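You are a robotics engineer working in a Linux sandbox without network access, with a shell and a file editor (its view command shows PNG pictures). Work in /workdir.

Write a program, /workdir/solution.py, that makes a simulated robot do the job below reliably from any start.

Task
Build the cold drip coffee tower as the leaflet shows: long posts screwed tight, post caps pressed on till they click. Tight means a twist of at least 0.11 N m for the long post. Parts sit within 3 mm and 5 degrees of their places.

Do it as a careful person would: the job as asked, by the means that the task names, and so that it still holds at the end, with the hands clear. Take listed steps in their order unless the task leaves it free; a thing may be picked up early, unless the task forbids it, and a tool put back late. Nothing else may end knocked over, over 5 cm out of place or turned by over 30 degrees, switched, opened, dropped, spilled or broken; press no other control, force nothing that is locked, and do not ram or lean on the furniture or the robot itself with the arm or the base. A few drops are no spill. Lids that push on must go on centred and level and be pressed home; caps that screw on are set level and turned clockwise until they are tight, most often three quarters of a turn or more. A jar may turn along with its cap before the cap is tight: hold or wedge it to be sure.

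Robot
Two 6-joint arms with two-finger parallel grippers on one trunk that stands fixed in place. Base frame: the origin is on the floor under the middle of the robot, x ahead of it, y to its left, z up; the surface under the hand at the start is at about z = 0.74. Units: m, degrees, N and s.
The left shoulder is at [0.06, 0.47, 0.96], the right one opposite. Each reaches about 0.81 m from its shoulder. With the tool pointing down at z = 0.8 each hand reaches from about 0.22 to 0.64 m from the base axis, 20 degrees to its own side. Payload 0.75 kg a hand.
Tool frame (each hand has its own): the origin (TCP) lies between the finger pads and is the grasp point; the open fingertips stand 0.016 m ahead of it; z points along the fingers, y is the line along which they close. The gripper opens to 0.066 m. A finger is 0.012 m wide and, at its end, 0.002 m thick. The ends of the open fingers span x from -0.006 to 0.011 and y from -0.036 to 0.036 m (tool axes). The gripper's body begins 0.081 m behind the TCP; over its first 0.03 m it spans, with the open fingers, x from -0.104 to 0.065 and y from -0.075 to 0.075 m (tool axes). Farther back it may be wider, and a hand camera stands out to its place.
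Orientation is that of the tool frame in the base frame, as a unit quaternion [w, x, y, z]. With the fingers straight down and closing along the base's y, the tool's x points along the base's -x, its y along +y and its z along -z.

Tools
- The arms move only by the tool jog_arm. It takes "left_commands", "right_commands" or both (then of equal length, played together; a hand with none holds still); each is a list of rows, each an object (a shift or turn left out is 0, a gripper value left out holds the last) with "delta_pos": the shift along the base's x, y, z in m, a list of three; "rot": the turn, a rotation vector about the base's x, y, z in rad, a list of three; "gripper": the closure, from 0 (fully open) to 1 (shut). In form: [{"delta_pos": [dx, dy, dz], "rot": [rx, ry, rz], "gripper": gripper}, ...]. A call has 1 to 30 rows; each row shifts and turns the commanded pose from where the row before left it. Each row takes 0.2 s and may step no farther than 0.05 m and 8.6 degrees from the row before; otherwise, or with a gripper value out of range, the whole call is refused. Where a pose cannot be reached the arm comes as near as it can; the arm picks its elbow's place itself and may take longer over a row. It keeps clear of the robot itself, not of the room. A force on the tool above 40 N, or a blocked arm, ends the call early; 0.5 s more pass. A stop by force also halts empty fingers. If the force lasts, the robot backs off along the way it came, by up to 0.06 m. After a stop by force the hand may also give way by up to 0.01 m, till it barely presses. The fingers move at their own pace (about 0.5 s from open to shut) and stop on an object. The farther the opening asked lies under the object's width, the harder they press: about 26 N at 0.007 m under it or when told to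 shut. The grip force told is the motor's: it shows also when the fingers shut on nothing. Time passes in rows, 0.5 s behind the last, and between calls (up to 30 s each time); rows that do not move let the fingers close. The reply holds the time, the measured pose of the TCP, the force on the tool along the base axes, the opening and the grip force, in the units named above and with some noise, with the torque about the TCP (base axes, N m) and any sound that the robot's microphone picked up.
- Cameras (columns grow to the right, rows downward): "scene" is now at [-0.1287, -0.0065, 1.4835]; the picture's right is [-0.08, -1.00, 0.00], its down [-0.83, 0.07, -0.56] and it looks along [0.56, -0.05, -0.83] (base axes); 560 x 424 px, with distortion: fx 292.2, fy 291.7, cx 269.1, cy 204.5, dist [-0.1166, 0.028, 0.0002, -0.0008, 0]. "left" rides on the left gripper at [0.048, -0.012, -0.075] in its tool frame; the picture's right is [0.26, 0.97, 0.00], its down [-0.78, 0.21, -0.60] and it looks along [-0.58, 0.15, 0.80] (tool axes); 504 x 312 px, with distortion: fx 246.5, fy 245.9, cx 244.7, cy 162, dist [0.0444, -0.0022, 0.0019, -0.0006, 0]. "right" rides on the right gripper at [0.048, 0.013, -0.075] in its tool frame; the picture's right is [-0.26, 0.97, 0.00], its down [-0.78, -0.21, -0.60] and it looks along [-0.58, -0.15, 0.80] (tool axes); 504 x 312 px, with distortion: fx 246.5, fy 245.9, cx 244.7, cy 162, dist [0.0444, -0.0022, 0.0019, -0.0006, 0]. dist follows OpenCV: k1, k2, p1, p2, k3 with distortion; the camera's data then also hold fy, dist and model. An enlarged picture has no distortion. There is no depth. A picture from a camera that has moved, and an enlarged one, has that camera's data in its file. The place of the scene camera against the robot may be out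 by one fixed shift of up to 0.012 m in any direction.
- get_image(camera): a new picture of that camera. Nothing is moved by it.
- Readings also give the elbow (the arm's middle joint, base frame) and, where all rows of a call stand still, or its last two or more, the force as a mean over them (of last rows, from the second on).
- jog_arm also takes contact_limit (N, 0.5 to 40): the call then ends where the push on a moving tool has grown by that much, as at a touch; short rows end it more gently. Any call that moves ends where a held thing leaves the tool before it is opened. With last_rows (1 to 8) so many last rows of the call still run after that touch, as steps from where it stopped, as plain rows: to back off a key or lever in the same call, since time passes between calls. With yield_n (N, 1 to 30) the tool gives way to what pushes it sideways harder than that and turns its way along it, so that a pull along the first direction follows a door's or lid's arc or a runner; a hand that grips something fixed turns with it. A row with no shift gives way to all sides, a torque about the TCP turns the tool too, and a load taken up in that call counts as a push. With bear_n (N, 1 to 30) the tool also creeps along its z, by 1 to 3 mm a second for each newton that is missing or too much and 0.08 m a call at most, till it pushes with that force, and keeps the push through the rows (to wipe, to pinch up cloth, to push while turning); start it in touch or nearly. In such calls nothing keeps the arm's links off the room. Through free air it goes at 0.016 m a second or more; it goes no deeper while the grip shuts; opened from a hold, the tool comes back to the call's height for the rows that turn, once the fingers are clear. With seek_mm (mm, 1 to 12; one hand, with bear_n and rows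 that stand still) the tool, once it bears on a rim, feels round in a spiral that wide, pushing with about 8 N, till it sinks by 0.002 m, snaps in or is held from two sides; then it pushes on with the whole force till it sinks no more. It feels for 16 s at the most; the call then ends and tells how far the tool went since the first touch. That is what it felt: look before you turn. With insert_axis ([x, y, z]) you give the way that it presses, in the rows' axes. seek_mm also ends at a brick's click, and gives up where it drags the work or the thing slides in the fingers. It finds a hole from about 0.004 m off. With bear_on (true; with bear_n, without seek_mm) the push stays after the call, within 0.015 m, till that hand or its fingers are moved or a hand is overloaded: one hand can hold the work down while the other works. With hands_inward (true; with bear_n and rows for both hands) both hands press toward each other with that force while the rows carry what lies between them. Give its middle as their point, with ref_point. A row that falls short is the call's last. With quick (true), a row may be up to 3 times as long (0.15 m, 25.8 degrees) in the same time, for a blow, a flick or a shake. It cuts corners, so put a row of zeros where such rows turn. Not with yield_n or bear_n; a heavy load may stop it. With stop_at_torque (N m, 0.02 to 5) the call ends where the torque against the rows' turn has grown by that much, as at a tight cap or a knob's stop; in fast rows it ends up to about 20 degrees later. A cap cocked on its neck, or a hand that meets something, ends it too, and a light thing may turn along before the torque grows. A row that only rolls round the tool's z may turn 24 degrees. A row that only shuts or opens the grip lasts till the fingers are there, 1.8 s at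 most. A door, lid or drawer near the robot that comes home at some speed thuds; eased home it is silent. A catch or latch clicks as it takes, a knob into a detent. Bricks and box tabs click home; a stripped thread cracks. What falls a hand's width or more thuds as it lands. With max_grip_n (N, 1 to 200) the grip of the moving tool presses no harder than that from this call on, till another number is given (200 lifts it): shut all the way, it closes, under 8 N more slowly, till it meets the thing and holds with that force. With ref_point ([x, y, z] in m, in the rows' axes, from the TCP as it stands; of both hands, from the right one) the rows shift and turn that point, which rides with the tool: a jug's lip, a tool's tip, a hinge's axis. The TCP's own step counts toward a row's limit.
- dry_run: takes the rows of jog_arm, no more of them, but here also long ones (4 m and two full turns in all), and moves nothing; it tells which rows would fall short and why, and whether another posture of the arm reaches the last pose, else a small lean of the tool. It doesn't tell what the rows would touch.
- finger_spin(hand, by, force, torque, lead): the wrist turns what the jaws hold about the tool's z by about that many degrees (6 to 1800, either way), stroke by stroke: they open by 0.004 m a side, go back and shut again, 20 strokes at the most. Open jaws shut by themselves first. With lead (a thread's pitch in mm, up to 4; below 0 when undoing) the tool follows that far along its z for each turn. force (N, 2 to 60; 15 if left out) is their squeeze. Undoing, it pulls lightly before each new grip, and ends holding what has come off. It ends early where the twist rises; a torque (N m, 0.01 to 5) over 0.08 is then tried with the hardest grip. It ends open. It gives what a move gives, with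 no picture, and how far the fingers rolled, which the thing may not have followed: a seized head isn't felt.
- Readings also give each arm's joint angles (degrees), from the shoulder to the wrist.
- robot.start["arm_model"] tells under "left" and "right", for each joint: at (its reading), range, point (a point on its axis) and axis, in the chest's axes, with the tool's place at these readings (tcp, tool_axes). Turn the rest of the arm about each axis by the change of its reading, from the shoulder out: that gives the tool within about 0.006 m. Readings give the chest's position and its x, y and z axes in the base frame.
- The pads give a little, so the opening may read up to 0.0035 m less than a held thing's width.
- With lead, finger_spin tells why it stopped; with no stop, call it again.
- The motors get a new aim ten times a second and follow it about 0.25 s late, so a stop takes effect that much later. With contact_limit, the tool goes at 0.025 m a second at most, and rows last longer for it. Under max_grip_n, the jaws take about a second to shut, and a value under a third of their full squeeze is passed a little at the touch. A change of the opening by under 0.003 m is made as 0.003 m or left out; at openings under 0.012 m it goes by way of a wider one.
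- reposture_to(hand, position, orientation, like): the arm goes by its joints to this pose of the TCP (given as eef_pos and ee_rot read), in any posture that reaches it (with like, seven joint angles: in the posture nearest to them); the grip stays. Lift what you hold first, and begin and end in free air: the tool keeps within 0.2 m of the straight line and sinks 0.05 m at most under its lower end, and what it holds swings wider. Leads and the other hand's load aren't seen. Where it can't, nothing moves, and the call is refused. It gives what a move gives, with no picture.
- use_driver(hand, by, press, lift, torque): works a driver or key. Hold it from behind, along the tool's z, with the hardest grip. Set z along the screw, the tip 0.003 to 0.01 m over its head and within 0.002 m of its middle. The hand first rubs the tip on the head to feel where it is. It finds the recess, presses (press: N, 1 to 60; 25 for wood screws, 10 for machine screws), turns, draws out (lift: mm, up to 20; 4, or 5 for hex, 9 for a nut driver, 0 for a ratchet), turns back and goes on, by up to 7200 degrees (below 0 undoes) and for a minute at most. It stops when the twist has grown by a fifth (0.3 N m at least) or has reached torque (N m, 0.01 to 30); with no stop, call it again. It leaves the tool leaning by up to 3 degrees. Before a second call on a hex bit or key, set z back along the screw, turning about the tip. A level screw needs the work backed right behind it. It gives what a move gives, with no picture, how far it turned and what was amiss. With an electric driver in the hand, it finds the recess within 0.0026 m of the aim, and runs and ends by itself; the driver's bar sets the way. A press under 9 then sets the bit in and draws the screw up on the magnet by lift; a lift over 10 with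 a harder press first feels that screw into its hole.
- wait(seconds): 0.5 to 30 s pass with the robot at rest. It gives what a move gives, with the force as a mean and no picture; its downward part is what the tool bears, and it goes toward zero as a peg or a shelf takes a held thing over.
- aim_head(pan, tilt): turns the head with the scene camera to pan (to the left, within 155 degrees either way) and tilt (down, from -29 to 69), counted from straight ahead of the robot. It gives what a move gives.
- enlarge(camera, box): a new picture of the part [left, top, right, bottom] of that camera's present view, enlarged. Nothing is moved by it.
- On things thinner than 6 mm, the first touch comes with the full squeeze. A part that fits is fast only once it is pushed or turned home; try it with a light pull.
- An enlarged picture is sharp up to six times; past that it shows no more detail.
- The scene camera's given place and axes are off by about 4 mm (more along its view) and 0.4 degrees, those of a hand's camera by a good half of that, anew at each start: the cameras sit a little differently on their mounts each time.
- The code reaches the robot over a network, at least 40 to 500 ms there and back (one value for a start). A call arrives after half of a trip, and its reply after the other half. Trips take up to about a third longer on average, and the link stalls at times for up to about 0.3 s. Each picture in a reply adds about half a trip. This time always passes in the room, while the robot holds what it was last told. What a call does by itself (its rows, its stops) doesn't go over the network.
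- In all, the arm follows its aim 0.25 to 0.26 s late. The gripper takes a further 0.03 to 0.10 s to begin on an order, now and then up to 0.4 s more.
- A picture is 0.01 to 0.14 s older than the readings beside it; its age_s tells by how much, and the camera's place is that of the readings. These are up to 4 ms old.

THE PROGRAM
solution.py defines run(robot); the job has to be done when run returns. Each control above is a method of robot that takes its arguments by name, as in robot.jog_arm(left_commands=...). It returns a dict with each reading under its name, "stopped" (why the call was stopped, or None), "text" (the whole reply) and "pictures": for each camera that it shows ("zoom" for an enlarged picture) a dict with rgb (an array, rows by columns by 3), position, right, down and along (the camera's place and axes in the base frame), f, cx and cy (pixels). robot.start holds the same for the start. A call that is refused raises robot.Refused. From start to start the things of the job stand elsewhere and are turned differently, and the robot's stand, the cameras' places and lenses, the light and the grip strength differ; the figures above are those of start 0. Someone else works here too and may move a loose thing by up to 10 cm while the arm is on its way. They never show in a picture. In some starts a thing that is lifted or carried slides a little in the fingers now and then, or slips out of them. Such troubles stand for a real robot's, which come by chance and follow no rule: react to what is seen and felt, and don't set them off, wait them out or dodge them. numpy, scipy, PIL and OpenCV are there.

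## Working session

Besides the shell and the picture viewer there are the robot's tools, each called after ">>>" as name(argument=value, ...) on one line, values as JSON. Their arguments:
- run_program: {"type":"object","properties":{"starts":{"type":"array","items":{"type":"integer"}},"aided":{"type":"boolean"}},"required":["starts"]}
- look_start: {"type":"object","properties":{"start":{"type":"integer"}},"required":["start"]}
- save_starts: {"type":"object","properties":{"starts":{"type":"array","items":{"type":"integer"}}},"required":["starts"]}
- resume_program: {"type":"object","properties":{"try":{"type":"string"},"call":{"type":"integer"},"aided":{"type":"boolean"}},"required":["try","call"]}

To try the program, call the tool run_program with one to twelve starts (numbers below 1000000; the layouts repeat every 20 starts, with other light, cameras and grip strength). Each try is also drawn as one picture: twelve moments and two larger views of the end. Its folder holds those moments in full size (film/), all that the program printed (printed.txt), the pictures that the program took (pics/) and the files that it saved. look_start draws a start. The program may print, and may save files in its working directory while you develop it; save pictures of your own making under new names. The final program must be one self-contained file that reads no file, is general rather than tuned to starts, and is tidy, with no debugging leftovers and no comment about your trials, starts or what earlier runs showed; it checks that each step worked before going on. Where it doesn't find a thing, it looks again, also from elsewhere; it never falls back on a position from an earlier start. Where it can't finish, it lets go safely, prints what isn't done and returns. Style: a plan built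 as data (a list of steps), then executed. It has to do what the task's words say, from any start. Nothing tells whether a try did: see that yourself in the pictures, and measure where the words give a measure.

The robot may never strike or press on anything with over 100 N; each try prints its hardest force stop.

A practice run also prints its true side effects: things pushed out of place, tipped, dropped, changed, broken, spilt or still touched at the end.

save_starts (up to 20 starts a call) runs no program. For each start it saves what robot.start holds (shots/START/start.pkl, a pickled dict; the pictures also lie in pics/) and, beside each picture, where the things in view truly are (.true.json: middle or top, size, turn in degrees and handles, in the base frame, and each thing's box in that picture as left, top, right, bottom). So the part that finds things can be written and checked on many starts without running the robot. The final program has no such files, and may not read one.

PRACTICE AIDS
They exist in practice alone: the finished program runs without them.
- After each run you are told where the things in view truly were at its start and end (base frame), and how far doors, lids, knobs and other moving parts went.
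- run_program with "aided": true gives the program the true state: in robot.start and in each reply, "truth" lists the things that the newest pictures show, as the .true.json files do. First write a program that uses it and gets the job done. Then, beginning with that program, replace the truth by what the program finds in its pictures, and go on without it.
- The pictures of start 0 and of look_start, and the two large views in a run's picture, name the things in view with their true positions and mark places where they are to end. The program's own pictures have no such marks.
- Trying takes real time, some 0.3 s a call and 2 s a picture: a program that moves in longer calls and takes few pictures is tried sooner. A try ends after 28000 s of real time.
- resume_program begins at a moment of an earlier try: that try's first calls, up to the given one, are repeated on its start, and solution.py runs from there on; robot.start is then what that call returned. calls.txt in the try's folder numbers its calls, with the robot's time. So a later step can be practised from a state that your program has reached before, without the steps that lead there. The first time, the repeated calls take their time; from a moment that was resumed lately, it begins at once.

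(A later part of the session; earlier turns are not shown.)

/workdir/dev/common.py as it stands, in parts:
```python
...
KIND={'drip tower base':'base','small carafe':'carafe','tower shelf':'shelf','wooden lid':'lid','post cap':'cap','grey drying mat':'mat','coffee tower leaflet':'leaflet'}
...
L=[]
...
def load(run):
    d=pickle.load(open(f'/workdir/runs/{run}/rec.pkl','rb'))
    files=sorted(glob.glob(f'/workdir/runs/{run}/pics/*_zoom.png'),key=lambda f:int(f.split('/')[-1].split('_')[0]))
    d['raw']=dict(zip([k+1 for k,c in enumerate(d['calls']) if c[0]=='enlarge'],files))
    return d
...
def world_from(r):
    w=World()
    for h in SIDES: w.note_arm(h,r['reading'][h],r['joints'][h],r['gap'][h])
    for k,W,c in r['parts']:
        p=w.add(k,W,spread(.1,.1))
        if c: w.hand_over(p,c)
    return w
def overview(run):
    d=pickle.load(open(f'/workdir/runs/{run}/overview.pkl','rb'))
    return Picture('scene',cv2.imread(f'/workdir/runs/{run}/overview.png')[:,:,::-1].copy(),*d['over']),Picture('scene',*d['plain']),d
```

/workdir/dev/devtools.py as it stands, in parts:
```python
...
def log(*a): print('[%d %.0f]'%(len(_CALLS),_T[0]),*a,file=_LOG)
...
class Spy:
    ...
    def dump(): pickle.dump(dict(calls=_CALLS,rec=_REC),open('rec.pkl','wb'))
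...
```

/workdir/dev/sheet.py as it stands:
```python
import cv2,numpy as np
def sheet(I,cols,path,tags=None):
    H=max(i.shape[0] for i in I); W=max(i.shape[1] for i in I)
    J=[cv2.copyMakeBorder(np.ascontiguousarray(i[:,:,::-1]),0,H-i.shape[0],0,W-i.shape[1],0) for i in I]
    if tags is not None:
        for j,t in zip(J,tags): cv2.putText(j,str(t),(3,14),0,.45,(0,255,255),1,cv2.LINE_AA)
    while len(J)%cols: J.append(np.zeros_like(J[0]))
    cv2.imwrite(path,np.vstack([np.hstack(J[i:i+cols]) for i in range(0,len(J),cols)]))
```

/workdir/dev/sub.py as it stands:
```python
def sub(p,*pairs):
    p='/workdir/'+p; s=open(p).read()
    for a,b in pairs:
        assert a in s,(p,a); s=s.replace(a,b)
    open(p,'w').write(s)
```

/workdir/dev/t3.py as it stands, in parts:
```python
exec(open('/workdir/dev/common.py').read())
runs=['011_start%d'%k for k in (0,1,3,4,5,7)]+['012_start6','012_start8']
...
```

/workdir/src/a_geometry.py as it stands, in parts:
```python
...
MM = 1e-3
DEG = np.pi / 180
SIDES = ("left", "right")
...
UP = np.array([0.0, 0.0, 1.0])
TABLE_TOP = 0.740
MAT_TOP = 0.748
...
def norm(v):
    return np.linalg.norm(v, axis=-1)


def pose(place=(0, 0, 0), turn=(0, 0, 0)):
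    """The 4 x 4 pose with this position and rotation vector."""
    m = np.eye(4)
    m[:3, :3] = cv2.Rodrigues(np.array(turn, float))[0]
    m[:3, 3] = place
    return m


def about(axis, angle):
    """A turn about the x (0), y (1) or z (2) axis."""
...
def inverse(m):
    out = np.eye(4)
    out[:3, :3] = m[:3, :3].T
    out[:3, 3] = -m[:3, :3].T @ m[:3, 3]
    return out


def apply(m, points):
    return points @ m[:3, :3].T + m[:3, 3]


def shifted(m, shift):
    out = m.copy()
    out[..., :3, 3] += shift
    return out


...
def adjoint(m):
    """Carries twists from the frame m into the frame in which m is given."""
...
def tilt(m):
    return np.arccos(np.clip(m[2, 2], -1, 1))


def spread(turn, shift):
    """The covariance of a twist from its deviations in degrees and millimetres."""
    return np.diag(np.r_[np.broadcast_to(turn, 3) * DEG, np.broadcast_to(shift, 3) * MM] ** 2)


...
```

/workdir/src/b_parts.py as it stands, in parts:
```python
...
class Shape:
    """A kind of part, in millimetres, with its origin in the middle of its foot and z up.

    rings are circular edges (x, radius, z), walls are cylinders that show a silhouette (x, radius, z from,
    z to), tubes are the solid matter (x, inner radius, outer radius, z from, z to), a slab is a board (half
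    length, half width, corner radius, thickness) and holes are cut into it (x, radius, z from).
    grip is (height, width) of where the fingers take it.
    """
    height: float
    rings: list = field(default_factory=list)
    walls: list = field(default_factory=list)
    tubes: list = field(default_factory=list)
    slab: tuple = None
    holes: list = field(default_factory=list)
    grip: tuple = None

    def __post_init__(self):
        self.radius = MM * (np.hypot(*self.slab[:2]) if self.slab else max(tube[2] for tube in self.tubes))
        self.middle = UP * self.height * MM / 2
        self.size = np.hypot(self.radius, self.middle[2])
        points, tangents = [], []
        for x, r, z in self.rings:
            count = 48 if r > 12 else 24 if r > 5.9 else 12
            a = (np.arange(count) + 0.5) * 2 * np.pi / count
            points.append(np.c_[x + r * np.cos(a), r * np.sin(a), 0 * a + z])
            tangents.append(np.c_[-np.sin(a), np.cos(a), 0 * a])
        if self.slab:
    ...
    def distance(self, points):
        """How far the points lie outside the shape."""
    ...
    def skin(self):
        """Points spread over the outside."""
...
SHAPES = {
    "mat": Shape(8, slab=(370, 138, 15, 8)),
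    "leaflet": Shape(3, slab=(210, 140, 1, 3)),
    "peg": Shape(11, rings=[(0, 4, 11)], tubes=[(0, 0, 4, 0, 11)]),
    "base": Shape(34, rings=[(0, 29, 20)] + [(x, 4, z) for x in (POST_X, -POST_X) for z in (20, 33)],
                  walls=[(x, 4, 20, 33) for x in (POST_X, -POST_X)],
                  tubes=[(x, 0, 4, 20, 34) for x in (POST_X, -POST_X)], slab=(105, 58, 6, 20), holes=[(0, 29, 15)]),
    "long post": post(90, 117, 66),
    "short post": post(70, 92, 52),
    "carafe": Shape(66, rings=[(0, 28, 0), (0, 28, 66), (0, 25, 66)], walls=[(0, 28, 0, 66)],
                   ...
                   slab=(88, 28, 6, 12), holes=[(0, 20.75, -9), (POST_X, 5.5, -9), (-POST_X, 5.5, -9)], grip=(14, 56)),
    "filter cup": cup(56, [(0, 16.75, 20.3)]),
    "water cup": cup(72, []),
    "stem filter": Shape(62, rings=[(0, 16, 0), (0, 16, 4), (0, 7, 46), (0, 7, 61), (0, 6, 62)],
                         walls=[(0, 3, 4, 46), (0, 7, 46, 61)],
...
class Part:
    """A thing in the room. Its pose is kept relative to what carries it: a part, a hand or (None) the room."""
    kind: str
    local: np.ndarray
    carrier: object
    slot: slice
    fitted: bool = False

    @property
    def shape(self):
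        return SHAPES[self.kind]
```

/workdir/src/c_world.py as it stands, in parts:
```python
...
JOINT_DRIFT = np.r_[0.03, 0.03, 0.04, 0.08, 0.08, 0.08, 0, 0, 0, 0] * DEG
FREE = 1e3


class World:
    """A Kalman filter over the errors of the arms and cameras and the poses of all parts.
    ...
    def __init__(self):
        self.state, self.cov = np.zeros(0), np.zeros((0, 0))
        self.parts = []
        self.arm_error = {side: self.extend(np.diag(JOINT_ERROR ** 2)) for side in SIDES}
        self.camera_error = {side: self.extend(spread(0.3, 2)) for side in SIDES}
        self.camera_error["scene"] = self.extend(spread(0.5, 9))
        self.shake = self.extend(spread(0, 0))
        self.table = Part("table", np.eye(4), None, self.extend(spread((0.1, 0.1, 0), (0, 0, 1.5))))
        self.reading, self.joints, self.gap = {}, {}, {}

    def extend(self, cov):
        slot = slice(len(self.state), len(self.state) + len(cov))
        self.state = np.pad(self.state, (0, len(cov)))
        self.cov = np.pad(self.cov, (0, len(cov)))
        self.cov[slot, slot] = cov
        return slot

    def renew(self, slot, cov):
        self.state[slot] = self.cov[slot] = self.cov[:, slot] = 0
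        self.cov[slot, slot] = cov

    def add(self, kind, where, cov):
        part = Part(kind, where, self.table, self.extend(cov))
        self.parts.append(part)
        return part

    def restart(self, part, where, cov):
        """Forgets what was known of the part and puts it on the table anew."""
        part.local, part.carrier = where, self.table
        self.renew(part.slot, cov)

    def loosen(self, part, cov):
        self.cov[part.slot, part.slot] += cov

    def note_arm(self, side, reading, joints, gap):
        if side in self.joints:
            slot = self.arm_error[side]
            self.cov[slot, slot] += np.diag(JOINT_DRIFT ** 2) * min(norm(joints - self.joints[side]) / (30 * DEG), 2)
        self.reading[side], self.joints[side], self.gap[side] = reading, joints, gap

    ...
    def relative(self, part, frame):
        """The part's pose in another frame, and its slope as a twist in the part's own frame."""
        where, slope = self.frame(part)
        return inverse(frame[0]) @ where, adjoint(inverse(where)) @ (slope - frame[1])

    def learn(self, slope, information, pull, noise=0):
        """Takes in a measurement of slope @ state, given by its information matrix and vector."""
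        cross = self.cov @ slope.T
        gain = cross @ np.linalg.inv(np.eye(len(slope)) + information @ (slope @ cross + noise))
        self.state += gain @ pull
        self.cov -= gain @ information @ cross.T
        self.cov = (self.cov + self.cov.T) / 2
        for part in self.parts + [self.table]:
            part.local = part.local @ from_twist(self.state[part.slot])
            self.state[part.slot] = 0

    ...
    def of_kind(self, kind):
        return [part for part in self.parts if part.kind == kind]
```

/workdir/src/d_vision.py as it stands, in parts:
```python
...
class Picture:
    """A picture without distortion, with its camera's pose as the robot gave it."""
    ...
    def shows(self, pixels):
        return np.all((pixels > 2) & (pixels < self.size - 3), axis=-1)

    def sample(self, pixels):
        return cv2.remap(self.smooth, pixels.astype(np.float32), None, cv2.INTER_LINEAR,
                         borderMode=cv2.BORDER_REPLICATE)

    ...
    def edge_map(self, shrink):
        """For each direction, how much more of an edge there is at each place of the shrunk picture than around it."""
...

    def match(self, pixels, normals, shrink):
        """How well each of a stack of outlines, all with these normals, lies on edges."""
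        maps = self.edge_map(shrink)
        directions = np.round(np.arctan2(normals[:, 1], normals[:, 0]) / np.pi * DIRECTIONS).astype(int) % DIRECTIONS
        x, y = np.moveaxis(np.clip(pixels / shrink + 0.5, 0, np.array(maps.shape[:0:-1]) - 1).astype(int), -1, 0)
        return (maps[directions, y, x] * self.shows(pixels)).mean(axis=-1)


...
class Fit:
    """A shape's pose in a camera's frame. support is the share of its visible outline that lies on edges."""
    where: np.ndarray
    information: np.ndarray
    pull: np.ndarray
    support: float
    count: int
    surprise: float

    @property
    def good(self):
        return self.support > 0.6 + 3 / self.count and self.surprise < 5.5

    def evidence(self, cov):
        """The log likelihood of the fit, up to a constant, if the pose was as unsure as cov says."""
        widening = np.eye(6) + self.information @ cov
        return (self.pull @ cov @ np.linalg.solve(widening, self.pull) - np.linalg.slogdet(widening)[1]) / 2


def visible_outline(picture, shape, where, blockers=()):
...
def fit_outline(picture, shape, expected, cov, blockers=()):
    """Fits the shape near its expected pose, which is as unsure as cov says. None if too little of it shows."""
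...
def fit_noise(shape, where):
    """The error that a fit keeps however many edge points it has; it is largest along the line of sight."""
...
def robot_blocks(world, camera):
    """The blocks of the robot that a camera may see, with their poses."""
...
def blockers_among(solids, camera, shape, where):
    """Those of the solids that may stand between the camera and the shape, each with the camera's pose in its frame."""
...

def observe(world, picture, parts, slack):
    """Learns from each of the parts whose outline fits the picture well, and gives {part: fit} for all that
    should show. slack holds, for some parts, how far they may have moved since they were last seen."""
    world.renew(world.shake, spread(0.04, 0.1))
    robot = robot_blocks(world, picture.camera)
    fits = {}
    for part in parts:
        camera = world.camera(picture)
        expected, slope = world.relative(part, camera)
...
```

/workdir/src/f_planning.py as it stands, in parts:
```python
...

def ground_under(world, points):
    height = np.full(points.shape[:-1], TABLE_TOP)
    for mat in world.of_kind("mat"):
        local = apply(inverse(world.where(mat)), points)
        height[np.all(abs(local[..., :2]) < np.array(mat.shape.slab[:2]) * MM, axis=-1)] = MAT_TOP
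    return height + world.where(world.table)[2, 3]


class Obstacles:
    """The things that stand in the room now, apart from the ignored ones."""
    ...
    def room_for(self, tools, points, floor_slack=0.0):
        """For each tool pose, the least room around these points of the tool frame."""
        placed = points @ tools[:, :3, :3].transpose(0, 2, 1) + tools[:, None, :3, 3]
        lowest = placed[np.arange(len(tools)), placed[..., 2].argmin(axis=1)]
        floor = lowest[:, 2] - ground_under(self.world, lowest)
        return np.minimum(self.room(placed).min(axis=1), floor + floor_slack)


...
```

```bash
cd /workdir; python3 - <<'E'
exec(open('dev/sub.py').read())
sub('src/b_parts.py',('''    kind: str
    local: np.ndarray
    carrier: object
    slot: slice
    fitted: bool = False

    @property
    def shape(self):
        return SHAPES[self.kind]
''','''    kind: str
    local: np.ndarray
    carrier: object
    slot: slice
    found: bool = False

    @property
    def shape(self):
        return SHAPES[self.kind]

    @property
    def known(self):
        return self.found and (not isinstance(self.carrier, Part) or self.carrier.known)
'''),
('''    grip is (height, width) of where the fingers take it.
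''','''    grip is (height, width) of where the fingers take it from above, waist the height at which they take it
    from the side. tint is its colour against the mat's, as logarithms: brightness, red to green, blue to green.
'''),
('''    grip: tuple = None

''','''    grip: tuple = None
    waist: float = None
    tint: tuple = None

'''))
sub('src/c_world.py',('''        self.parts = []
''','''        self.stock = []
'''),
('''(0, 0, 1.5))))
        self.reading, self.joints, self.gap = {}, {}, {}
''','''(0, 0, 1.5))), found=True)
        self.reading, self.joints, self.gap = {}, {}, {}

    @property
    def parts(self):
        return [part for part in self.stock if part.known]
'''),
('''    def add(self, kind, where, cov):
        part = Part(kind, where, self.table, self.extend(cov))
        self.parts.append(part)
        return part

    def restart(self, part, where, cov):
        """Forgets what was known of the part and puts it on the table anew."""
        part.local, part.carrier = where, self.table
''','''    def add(self, kind):
        self.stock.append(Part(kind, np.eye(4), self.table, self.extend(spread(0, 0))))
        return self.stock[-1]

    def restart(self, part, where, cov):
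        """Forgets what was known of the part and puts it on the table anew."""
        part.local, part.carrier, part.found = inverse(self.table.local) @ where, self.table, True
'''),
('for part in self.parts + [self.table]:','for part in self.stock + [self.table]:'),
('FREE = 1e3\n',''))
s=open('src/d_vision.py').read()
a=s.index('def observe(')
s=s[:a]+'''def fit_part(world, picture, part, slack=0):
    """Fits a part where it is expected; slack is how far it may have moved. None if too little of it shows."""
    camera = world.camera(picture)
    expected, slope = world.relative(part, camera)
    middle = apply(expected, part.shape.middle)
    reach = picture.focal / max(middle[2], 0.02) * part.shape.size
    if middle[2] < 0 or reach < 14 or np.any(abs(picture.pixels(middle) - picture.size / 2) > picture.size / 2 + 2 * reach):
        return None
    solids = robot_blocks(world, picture.camera) + [(other.shape, world.where(other)) for other in world.parts
                                                    if other is not part and other.kind != "mat"]
    blockers = blockers_among(solids, camera[0], part.shape, camera[0] @ expected)
    noise = fit_noise(part.shape, expected)
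    cov = slope @ world.cov @ slope.T + noise
    fit = fit_outline(picture, part.shape, expected, cov + slack, blockers)
    if fit:
        fit.slope, fit.noise = slope, noise
        fit.moved = fit.good and fit.count >= 30 and fit.evidence(cov + slack) > fit.evidence(cov) + 2
        trace("fit", picture, part, fit, blockers, fit.moved)
    return fit


def observe(world, picture, parts, slack):
    """Learns from each of the parts whose outline fits the picture well, and gives {part: fit} for all that
    should show. slack holds, for some parts, how far they may have moved since they were last seen."""
    world.renew(world.shake, spread(0.04, 0.1))
    fits = {}
    for part in sorted(parts, key=lambda part: (part.carrier in SIDES, -part.shape.size)):
        fit = fit_part(world, picture, part, slack.get(part, 0))
        if fit:
            fits[part] = fit
            if fit.moved:
                world.loosen(part, slack[part])
            if fit.good:
                world.learn(fit.slope, fit.information, fit.pull, fit.noise)
    return fits
'''
s=s.replace('''    surprise: float

''','''    surprise: float
    slope: np.ndarray = None
    noise: np.ndarray = None
    moved: bool = False

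''')
s=s.replace('''    def match(self, pixels, normals, shrink):
        """How well each of a stack of outlines, all with these normals, lies on edges."""
        maps = self.edge_map(shrink)
''','''    def match(self, pixels, normals, shrink, maps=None):
        """How well each of a stack of outlines, all with these normals, lies on edges."""
        maps = self.edge_map(shrink) if maps is None else maps
''')
open('src/d_vision.py','w').write(s)
E
cat > src/e_search.py <<'E'


# ---------------------------------------------------------------- finding parts

TABLE_AREA = np.array([[x, y, TABLE_TOP] for x in (0.3, 0.85) for y in (-0.45, 0.45)])
MAT_AREA = np.array([[x, y, 0.008] for x in (-0.52, 0.52) for y in (-0.19, 0.29)])
LEAFLET_LEAN = 70 * DEG
TINT_TOLERANCE = np.array([0.5, 0.2, 0.28])


def floor_under(world, points, kinds=("mat",)):
    """The height of the table, or of the highest board of these kinds, under each point."""
    height = np.full(points.shape[:-1], TABLE_TOP + world.table.local[2, 3])
    for board in world.parts:
        if board.kind in kinds and board.carrier not in SIDES:
            where, (length, width, _, thickness) = world.where(board), np.array(board.shape.slab) * MM
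            over = np.all(abs((points - where[:3, 3])[..., :2] @ where[:2, :2]) < [length, width], axis=-1)
            height[over] = np.maximum(height[over], where[2, 3] + thickness)
    return height


def level_spread(shape, where, turn, shift):
    """A covariance in the room's axes about a part's middle, as one of the part's own twist."""
    carry = adjoint(inverse(where) @ pose(apply(where, shape.middle)))
    return carry @ spread(turn, shift) @ carry.T


def fallen_poses(shape):
    """The ways other than upright in which a round part can lie, each with its middle over the origin."""
    profile = np.array([[sign * r, z] for _, _, r, *ends in shape.tubes for z in ends for sign in (1, -1)])
    hull, poses = ConvexHull(profile), []
    for (a, b), (outward, upward, offset) in zip(profile[hull.simplices], hull.equations):
        share = ([0, 0.45 * shape.height] - a) @ (b - a) / ((b - a) @ (b - a))
        if outward > -1e-6 and upward > -0.999 and 0 < share < 1 and norm(b - a) >= 12:
            rest = pose(-UP * offset * MM) @ about(1, np.arctan2(outward, -upward))
            poses.append(shifted(rest, -apply(rest, shape.middle) * [1, 1, 0]))
    return poses


def resting_poses(kind, fallen, step):
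    """The poses, over the origin, in which to look for a part."""
    shape = SHAPES[kind]
    turn = 1.4 * step / shape.size
    if kind in ("mat", "leaflet"):
        rest = np.eye(4) if kind == "mat" else about(0, LEAFLET_LEAN) @ pose([0, shape.slab[1] * MM, 0])
        return [about(2, a - np.pi / 2) @ rest for a in np.arange(-25 * DEG, 25 * DEG, turn / 2)]
    if shape.slab:
        return [] if fallen else [about(2, a) for a in np.arange(0, np.pi, turn)]
    return [about(2, a) @ rest for rest in (fallen_poses(shape) if fallen else [np.eye(4)])
            for a in (np.arange(0, 2 * np.pi, turn) if abs(rest[2, 2]) < 0.999 else [0])]


def unexplained_edges(world, picture, camera, shrink):
    """The picture's edge maps without the outlines of the known parts."""
    maps = picture.edge_map(shrink)
    explained = np.zeros(maps.shape[1:], np.uint8)
    for part in world.parts:
        outline = visible_outline(picture, part.shape, inverse(camera) @ world.where(part))
        for x, y in (outline.pixels / shrink + 0.5).astype(int).tolist():
            cv2.circle(explained, (x, y), 2, 1, -1)
    return np.where(explained, np.minimum(maps, 0.02), maps)


def likely_poses(world, picture, kind, fallen, corners):
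    """Tries the part's outline all over the area between the corners. Gives the best poses and the grid's step."""
    shape, camera = SHAPES[kind], world.camera(picture)[0]
    step = 2 * MM + 0.07 * min(np.sqrt(shape.radius * shape.size), 0.15)
    low, high = corners.min(axis=0), corners.max(axis=0)
    places = np.stack(np.meshgrid(*[np.arange(low[k], high[k], step) for k in (0, 1)], [0.0]), -1).reshape(-1, 3)
    places[:, 2] = floor_under(world, places, ("mat",) if shape.slab else ("mat", "base", "shelf"))
    seen = apply(inverse(camera), places)
    shown = (seen[:, 2] > 0.05) & picture.shows(picture.pixels(seen))
    places, seen = places[shown], seen[shown]
    if not len(places):
        return [], step
    shrink = int(np.clip(0.6 * step * picture.focal / np.median(seen[:, 2]), 1, 12) + 0.5)
    maps = unexplained_edges(world, picture, camera, shrink)
    cells = np.unique(np.floor(seen[:, :2] / seen[:, 2:] / 0.22), axis=0, return_inverse=True)[1].ravel()
    trials = []
    for rest in resting_poses(kind, fallen, step):
        for cell in range(cells.max() + 1):
            members = np.flatnonzero(cells == cell)
            where = inverse(camera) @ shifted(rest, places[members].mean(axis=0))
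            outline = visible_outline(picture, shape, where)
            if len(outline.points) >= 14:
                few = slice(None, None, 1 + len(outline.points) // 70)
                points = seen[members, None] + apply(rest, outline.points[few]) @ camera[:3, :3]
                score = picture.match(picture.pixels(points), outline.normals[few], shrink, maps)
                trials += [(score[k], shifted(rest, places[members[k]])) for k in np.argsort(-score)[:12]]
    trials.sort(key=lambda trial: -trial[0])
    solids = [(part.shape, inverse(world.where(part))) for part in world.parts if part.kind not in ("mat", "peg")]
    best = []
    for _, where in trials[:600]:
        middle = apply(where, shape.middle[None])
        apart = all(norm(where[:2] - other[:2]) @ [1, 1] > 0.8 or norm((where - other)[:3, 3]) > 3 * step for other in best)
        if apart and all(solid.distance(apply(into, middle))[0] > 5 * MM for solid, into in solids):
            best.append(where)
            if len(best) == 10:
                break
    return best, step


def tint_of(world, picture, shape, where):
    """The colour of a part at this pose in the camera's frame, against that of the mat."""
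    mat, camera = world.of_kind("mat")[0], world.camera(picture)[0]
    spots = np.array([[x, y, 0.008] for x in np.linspace(-0.35, 0.35, 29) for y in np.linspace(-0.12, 0.12, 11)])
    colours = []
    for points in (apply(where, shape.middle + 0.6 * (shape.skin() - shape.middle)),
                   apply(inverse(camera) @ world.where(mat), spots)):
        pixels = picture.pixels(points)
        pixels = pixels[picture.shows(pixels) & (points[:, 2] > 0.02)]
        if len(pixels) < 12:
            return None
        colours.append(np.median(picture.sample(pixels[None])[0], axis=0) + 5)
    red, green, blue = np.log(colours[0] / colours[1])
    return np.array([(red + green + blue) / 3, red - green, blue - green])


def plausible(world, picture, part, fit):
    """Whether the fitted part has the right colour and stands clear of the known ones."""
    if part.shape.tint is None:
        return True
    points = apply(world.camera(picture)[0] @ fit.where, part.shape.middle + 0.7 * (part.shape.skin() - part.shape.middle))
    clear = all(other.shape.distance(apply(inverse(world.where(other)), points)).min() > -MM for other in world.parts
                if other is not part and other.carrier is world.table and other.kind not in ("mat", "peg"))
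    tint = tint_of(world, picture, part.shape, fit.where)
    trace("tint", part.kind, tint, clear, fit.support, fit.count)
    return clear and (tint is None or np.all(abs(tint - part.shape.tint) < TINT_TOLERANCE))


def set_down_at(world, part, where, step):
    """Takes the part to rest near this pose. Across the edge of the mat it may lean."""
    floors = floor_under(world, apply(where, part.shape.skin() * [1.2, 1.2, 1]))
    uneven = np.ptp(floors) > 2 * MM and part.kind not in ("mat", "leaflet", "base")
    lean = 5 if uneven or tilt(where) > 0.1 else 0.3
    turn = 0.1 if tilt(where) < 0.1 and not part.shape.slab else np.degrees(step / part.shape.size)
    world.restart(part, where, level_spread(part.shape, where, (lean, lean, turn),
                                            (step / MM, step / MM, 4 if uneven else 2 if part.kind == "base" else 0.6)))


def find(world, picture, part, corners, fallen=False):
    """Looks for a lost part in the area between the corners, and learns its pose if it is there."""
    poses, step = likely_poses(world, picture, part.kind, fallen, corners)
    found = []
    for where in poses:
        set_down_at(world, part, where, step)
        fit = fit_part(world, picture, part)
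        if fit and fit.good and fit.count >= 24 and plausible(world, picture, part, fit):
            found.append(((fit.support - 0.5) * fit.count ** 0.5, where))
    part.found = bool(found)
    if found:
        set_down_at(world, part, max(found, key=lambda option: option[0])[1], step)
        observe(world, picture, [part], {})
    return part.found
E
python3 - <<'E'
exec(open('/workdir/dev/sub.py').read())
sub('src/f_planning.py',('''def ground_under(world, points):
    height = np.full(points.shape[:-1], TABLE_TOP)
    for mat in world.of_kind("mat"):
        local = apply(inverse(world.where(mat)), points)
        height[np.all(abs(local[..., :2]) < np.array(mat.shape.slab[:2]) * MM, axis=-1)] = MAT_TOP
    return height + world.where(world.table)[2, 3]


''',''),('ground_under(self.world','floor_under(self.world'))
sub('dev/common.py',("        p=w.add(k,W,spread(.1,.1))","        p=w.add(k); w.restart(p,W,spread(.1,.1))"),
("Picture('scene',cv2.imread(f'/workdir/runs/{run}/overview.png')[:,:,::-1].copy(),*d['over'])","Picture('scene',np.load(f'/workdir/runs/{run}/overview.npy').astype(np.float32),*d['over'])"))
E
cat > dev/t4.py <<'E'
exec(open('/workdir/dev/common.py').read())
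cv2.setNumThreads(1)
STOCK=["base","shelf","shelf","carafe","water cup","filter cup","lid","long post","long post","short post","short post","stem filter","cap","cap"]
T=[]
def trace(what,*a):
    if what=='tint': T.append(a)
tints={}
if 'notint' in sys.argv:
    for k in STOCK: SHAPES[k].tint=(0,0,0)
    TINT_TOLERANCE=TINT_TOLERANCE*0+9
for k in [a for a in sys.argv[1:] if a.isdigit()]:
    pic,plain,o=overview('013_start'+k); w=World(); t0=time.time()
    for h in SIDES: w.note_arm(h,*[x[h] for x in o['arms']])
    for kind in ('mat','leaflet'): find(w,plain,w.add(kind),TABLE_AREA)
    if not w.of_kind('mat'): print(k,'NO MAT'); continue
    f=observe(w,pic,w.parts,{}); sup=[(p.kind,round(x.support,2),x.count) for p,x in f.items()]
    area=apply(w.where(w.of_kind('mat')[0]),MAT_AREA)
    for kind in STOCK: find(w,pic,w.add(kind),area)
    for p in w.stock:
        if not p.found and p.kind in STOCK: find(w,pic,p,area,True)
    f=observe(w,pic,w.parts,{})
    out=[]
    for p in w.stock:
        if not p.found: out.append('LOST '+p.kind); continue
        W=w.where(p); c=apply(W,p.shape.middle); ts=[t for t in o['truth'] if KIND.get(t['name'],t['name'])==p.kind]
        if not ts: continue
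        t=min(ts,key=lambda t:norm(c-t['centre'])); e=(c-t['centre'])/MM
        if p.kind=='mat': e0=e*[1,1,0]
        e=e-e0; x=f.get(p)
        out.append('%s%s %.0f,%.0f,%.0f t%.0f/%d s%.2f/%d'%('BAD ' if norm(e)>12 and p.kind!='leaflet' else '',p.kind.replace(' ','')[:6],*e,tilt(W)/DEG,t['tilt'],x.support if x else 0,x.count if x else 0))
        if x and norm(e)<12 and p.kind in STOCK: tints.setdefault(p.kind,[]).append(tint_of(w,pic,p.shape,x.where))
    print(k,'%.0fs'%(time.time()-t0),np.round(e0),' | '.join(out if 'v' in sys.argv else [x for x in out if x[:3] in('BAD','LOS')]),flush=True)
    pickle.dump([(p.kind,w.where(p)) for p in w.parts],open(f'/workdir/dev/found{k}.pkl','wb'))
if 'notint' in sys.argv:
  for kk,v in tints.items(): v=np.array(v); print('%-12s'%kk,len(v),'mean',v.mean(0),'min',v.min(0),'max',v.max(0))
E
timeout 500 python3 dev/t4.py 0 2 notint v
```

```text
0 16s [-21. 242.  -0.] mat 0,0,-5 t0/0 s0.44/120 | leafle 239,-212,-2 t71/0 s0.00/0 | BAD base 12,-262,2 t0/0 s0.95/260 | BAD shelf 17,-260,0 t2/5 s0.87/234 | LOST shelf | BAD carafe 15,-260,-0 t0/0 s0.93/142 | BAD waterc 16,-264,-7 t0/0 s0.88/163 | BAD filter 15,-261,0 t0/0 s0.96/178 | BAD lid 14,-264,-8 t0/0 s0.81/144 | BAD longpo 16,-261,0 t0/0 s0.97/97 | BAD longpo 15,-262,0 t0/0 s0.95/98 | BAD shortp 16,-265,-8 t1/0 s0.95/98 | BAD shortp 17,-265,-8 t0/0 s0.91/81 | BAD stemfi 16,-259,-0 t1/0 s0.87/169 | BAD cap 13,-260,0 t0/0 s0.92/82 | BAD cap 19,-263,-7 t0/0 s0.91/81
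2 25s [-7. 10. -0.] mat 0,0,-6 t0/0 s0.93/123 | leafle -8,5,1 t61/0 s0.63/57 | base 0,-0,0 t0/0 s0.89/253 | shelf 3,-1,-4 t0/0 s0.99/251 | shelf -1,1,-1 t5/5 s1.00/220 | carafe 2,-0,-3 t0/0 s0.93/141 | waterc 1,-1,-1 t0/0 s0.88/162 | filter 0,0,-1 t0/0 s0.97/179 | lid 2,-0,-1 t0/0 s0.76/144 | longpo 1,1,-1 t0/0 s0.97/98 | longpo 0,1,-1 t0/0 s0.92/91 | shortp 1,0,-1 t0/0 s0.95/98 | shortp 1,0,-1 t0/0 s0.90/98 | stemfi -1,0,-1 t100/99 s0.86/143 | cap 1,-1,-1 t0/0 s0.91/82 | cap -0,0,-1 t0/0 s0.91/81
base         1 mean [ 0.1   0.28 -0.42] min [ 0.1   0.28 -0.42] max [ 0.1   0.28 -0.42]
shelf        2 mean [ 0.02  0.28 -0.41] min [-0.1   0.28 -0.43] max [ 0.14  0.28 -0.39]
carafe       1 mean [0.29 0.03 0.  ] min [0.29 0.03 0.  ] max [0.29 0.03 0.  ]
water cup    1 mean [-0.18 -0.42  0.45] min [-0.18 -0.42  0.45] max [-0.18 -0.42  0.45]
filter cup   1 mean [ 0.68  0.07 -0.18] min [ 0.68  0.07 -0.18] max [ 0.68  0.07 -0.18]
lid          1 mean [-0.54  0.31 -0.19] min [-0.54  0.31 -0.19] max [-0.54  0.31 -0.19]
long post    2 mean [-0.28  0.34 -0.25] min [-0.32  0.33 -0.26] max [-0.24  0.35 -0.24]
short post   2 mean [-0.63  0.3  -1.06] min [-0.64  0.29 -1.1 ] max [-0.62  0.31 -1.03]
stem filter  1 mean [-0.04  0.05 -0.01] min [-0.04  0.05 -0.01] max [-0.04  0.05 -0.01]
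cap          2 mean [-0.73  0.01  0.06] min [-0.74  0.    0.05] max [-0.72  0.01  0.07]
```

```bash
cd /workdir; cat > dev/t5.py <<'E'
exec(open('/workdir/dev/common.py').read())
I=[]
for k in sys.argv[1:]:
    pic,plain,o=overview('013_start'+k); w=World()
    for h in SIDES: w.note_arm(h,*[x[h] for x in o['arms']])
    im=cv2.resize(plain.rgb,None,fx=2,fy=2,interpolation=cv2.INTER_CUBIC)
    for kind in ('mat','leaflet'):
        L.clear(); p=w.add(kind); find(w,plain,p,TABLE_AREA)
        print(k,kind,[(np.round((w.camera(plain)[0]@f.where)[:2,3]*1e3).astype(int).tolist(),round(float(f.support),2),f.count,round(float(f.surprise),1)) for _,f,_,_ in L][-11:], [t['centre'] for t in o['truth'] if kind in t['name']], tilt(w.where(p))/DEG)
        for x,y in visible_outline(plain,p.shape,inverse(w.camera(plain)[0])@w.where(p)).pixels: cv2.circle(im,(int(2*x+.5),int(2*y+.5)),1,(255,0,0),-1)
    I.append(im[60:620,150:1000])
sheet(I,2,'/workdir/pics/a.png')
E
python3 dev/t5.py 0 2 7 9
```

```text
0 mat [([371, -29], 0.81, 140, 0.9), ([359, -275], 0.75, 140, 1.8), ([357, 231], 0.8, 140, 1.0), ([353, -241], 0.72, 140, 2.6), ([374, -90], 0.72, 140, 1.7), ([363, -176], 0.68, 141, 1.6), ([358, -290], 0.75, 140, 2.5), ([357, 69], 0.63, 140, 0.9), ([357, 114], 0.66, 141, 0.8), ([358, 230], 0.82, 140, 2.3), ([358, 230], 0.81, 140, 2.3)] [[0.373, -0.007, 0.749]] 0.18421891855833689
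0 leaflet [([616, -2], 0.88, 138, 6.8), ([488, 393], 0.7, 148, 1.9), ([616, -2], 0.88, 138, 7.0), ([568, -417], 0.77, 157, 1.8), ([564, -269], 0.7, 157, 1.0), ([567, 162], 0.71, 142, 2.3), ([562, -183], 0.76, 142, 0.8), ([857, 50], 0.8, 141, 1.2), ([418, -232], 0.59, 157, 2.4), ([536, 408], 0.6, 142, 2.4), ([857, 50], 0.81, 141, 1.2)] [[0.634, 0.022, 0.873]] 70.8895507344526
2 mat [([418, 24], 0.88, 140, 0.6), ([368, 270], 0.64, 140, 3.2), ([411, 29], 0.76, 140, 3.6), ([361, -222], 0.64, 140, 1.2), ([358, -313], 0.69, 134, 1.6), ([356, -121], 0.64, 140, 1.7), ([360, -143], 0.65, 141, 1.3), ([360, -84], 0.63, 140, 1.5), ([360, 121], 0.55, 141, 1.7), ([417, 105], 0.68, 140, 0.8), ([418, 24], 0.89, 140, 0.6)] [[0.419, 0.015, 0.749]] 0.0337804143275102
2 leaflet [([705, -26], 0.82, 157, 2.0), ([649, -34], 0.81, 156, 2.5), ([475, 39], 0.68, 156, 2.1), ([855, -1], 0.74, 155, 2.0), ([497, 367], 0.57, 157, 1.0), ([807, 418], 0.72, 156, 3.1), ([698, -113], 0.75, 141, 1.7), ([688, -25], 0.84, 155, 4.0), ([598, 202], 0.55, 142, 1.3), ([710, -176], 0.69, 157, 3.0), ([688, -25], 0.84, 155, 3.9)] [[0.7, -0.04, 0.873]] 61.051031064526505
7 mat [([486, -92], 0.88, 141, 1.2), ([365, -87], 0.72, 140, 1.0), ([486, -92], 0.86, 141, 2.5), ([367, 158], 0.75, 141, 1.3), ([364, 34], 0.68, 140, 2.1), ([364, -330], 0.75, 132, 0.6), ([491, -100], 0.79, 141, 2.5), ([473, -320], 0.73, 141, 3.3), ([366, -85], 0.68, 140, 1.8), ([366, -192], 0.69, 140, 0.6), ([486, -92], 0.88, 141, 1.5)] [[0.48, -0.095, 0.749]] 0.23594732489854875
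7 leaflet [([711, -137], 0.75, 156, 1.8), ([754, -134], 0.8, 140, 2.8), ([640, 278], 0.82, 157, 0.7), ([616, 279], 0.74, 141, 3.2), ([628, 193], 0.68, 157, 1.5), ([619, 118], 0.68, 156, 2.1), ([759, -230], 0.79, 156, 1.2), ([567, 444], 0.72, 148, 0.6), ([627, 100], 0.66, 142, 1.2), ([359, -221], 0.62, 158, 1.6), ([641, 279], 0.82, 157, 0.7)] [] 68.7215141424436
9 mat [([398, -298], 0.66, 140, 2.5), ([406, 193], 0.69, 140, 2.2), ([403, -52], 0.83, 140, 1.5), ([370, 76], 0.64, 140, 2.5), ([401, -52], 0.94, 140, 3.2), ([390, 281], 0.6, 140, 1.2), ([394, 183], 0.58, 141, 2.6), ([400, -53], 0.95, 140, 2.5), ([374, 322], 0.58, 140, 2.2), ([369, -313], 0.71, 140, 2.9), ([400, -53], 0.95, 140, 2.5)] [[0.398, -0.036, 0.749]] 0.11579640887121043
9 leaflet [([707, 53], 0.84, 156, 1.6), ([663, 60], 0.8, 156, 0.8), ([523, 436], 0.75, 158, 2.4), ([886, 103], 0.66, 142, 3.1), ([869, 21], 0.73, 141, 1.5), ([579, -240], 0.69, 157, 2.3), ([587, -350], 0.83, 157, 1.3), ([531, 412], 0.56, 146, 2.4), ([704, 51], 0.78, 139, 3.2), ([524, 316], 0.68, 157, 1.6), ([707, 53], 0.85, 156, 1.6)] [[0.7, 0.074, 0.873]] 66.02915809783289
```

View /workdir/pics/a.png

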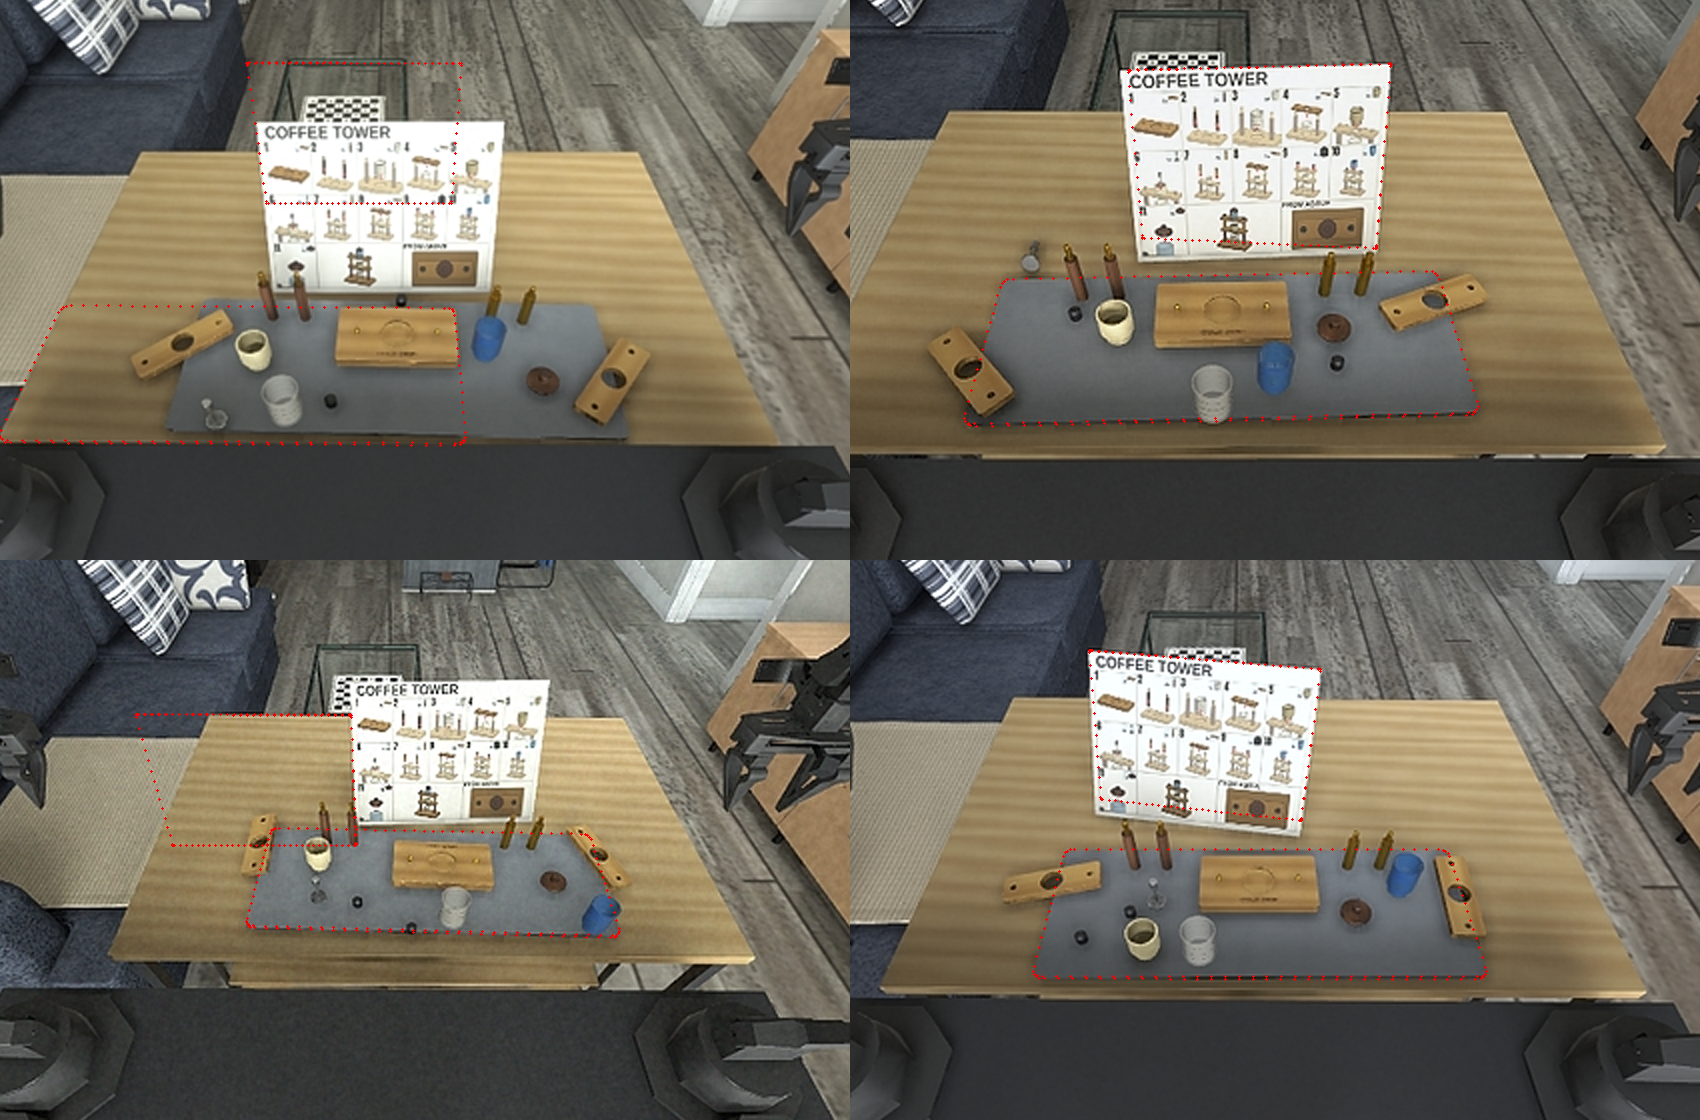

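```bash
cd /workdir; cat > dev/t6.py <<'E'
exec(open('/workdir/dev/common.py').read())
from scipy.optimize import least_squares
D=[]
for k in (0,1,2,4,5,6,8,9):
    pic,plain,o=overview('013_start%d'%k); t=[t for t in o['truth'] if 'leaf' in t['name']][0]
    g=plain.rgb.min(axis=2); m=(g>0.72*np.percentile(g,98)).astype(np.uint8); m=cv2.morphologyEx(m,cv2.MORPH_OPEN,np.ones((3,3)))
    n,lab,st,_=cv2.connectedComponentsWithStats(m); i=1+st[1:,4].argmax(); P=np.argwhere(lab==i)[:,::-1].astype(float)
    c=np.array([P[(P@d).argmax()] for d in ([-1,1],[1,1],[1,-1],[-1,-1])])+np.array([[-1,1],[1,1],[1,-1],[-1,-1]])*.4
    D.append((plain,t,c))
def res(v):
    out=[]
    for plain,t,c in D:
        W=pose([*t['centre'][:2],.74])@about(2,t['yaw']*DEG)@pose([0,-v[0],0])@about(0,v[1])
        out.append(plain.pixels(apply(inverse(plain.given)@W,np.array([[-.21,0,0],[.21,0,0],[.21,v[2],0],[-.21,v[2],0]])))-c)
    return np.ravel(out)
r=least_squares(res,[.09,1.2,.28],loss='soft_l1'); print(r.x,r.x[1]/DEG,r.x[2]*np.sin(r.x[1]),r.x*1000); print(np.round(res(r.x).reshape(-1,8)))
E
python3 dev/t6.py
```

```text
[0.06 1.16 0.3 ] 66.18697456601862 0.27140223433455957 [  62.21 1155.18  296.66]
[[ 1.  2. -3.  1. -2.  0. -1.  0.]
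 [-1. -0. -3. -3. -2.  0. -1. -1.]
 [ 3. -1. -0. -1.  3. -3.  2. -2.]
 [ 4.  3.  0.  1.  3.  1.  4.  1.]
 [-2. -1. -2. -2. -1. -3. -1. -2.]
 [-1.  2. -4.  1. -1.  2. -1.  2.]
 [ 1.  0.  0. -4.  1. -1. -1. -2.]
 [ 4.  4. -1.  2.  0.  1.  0.  1.]]
```

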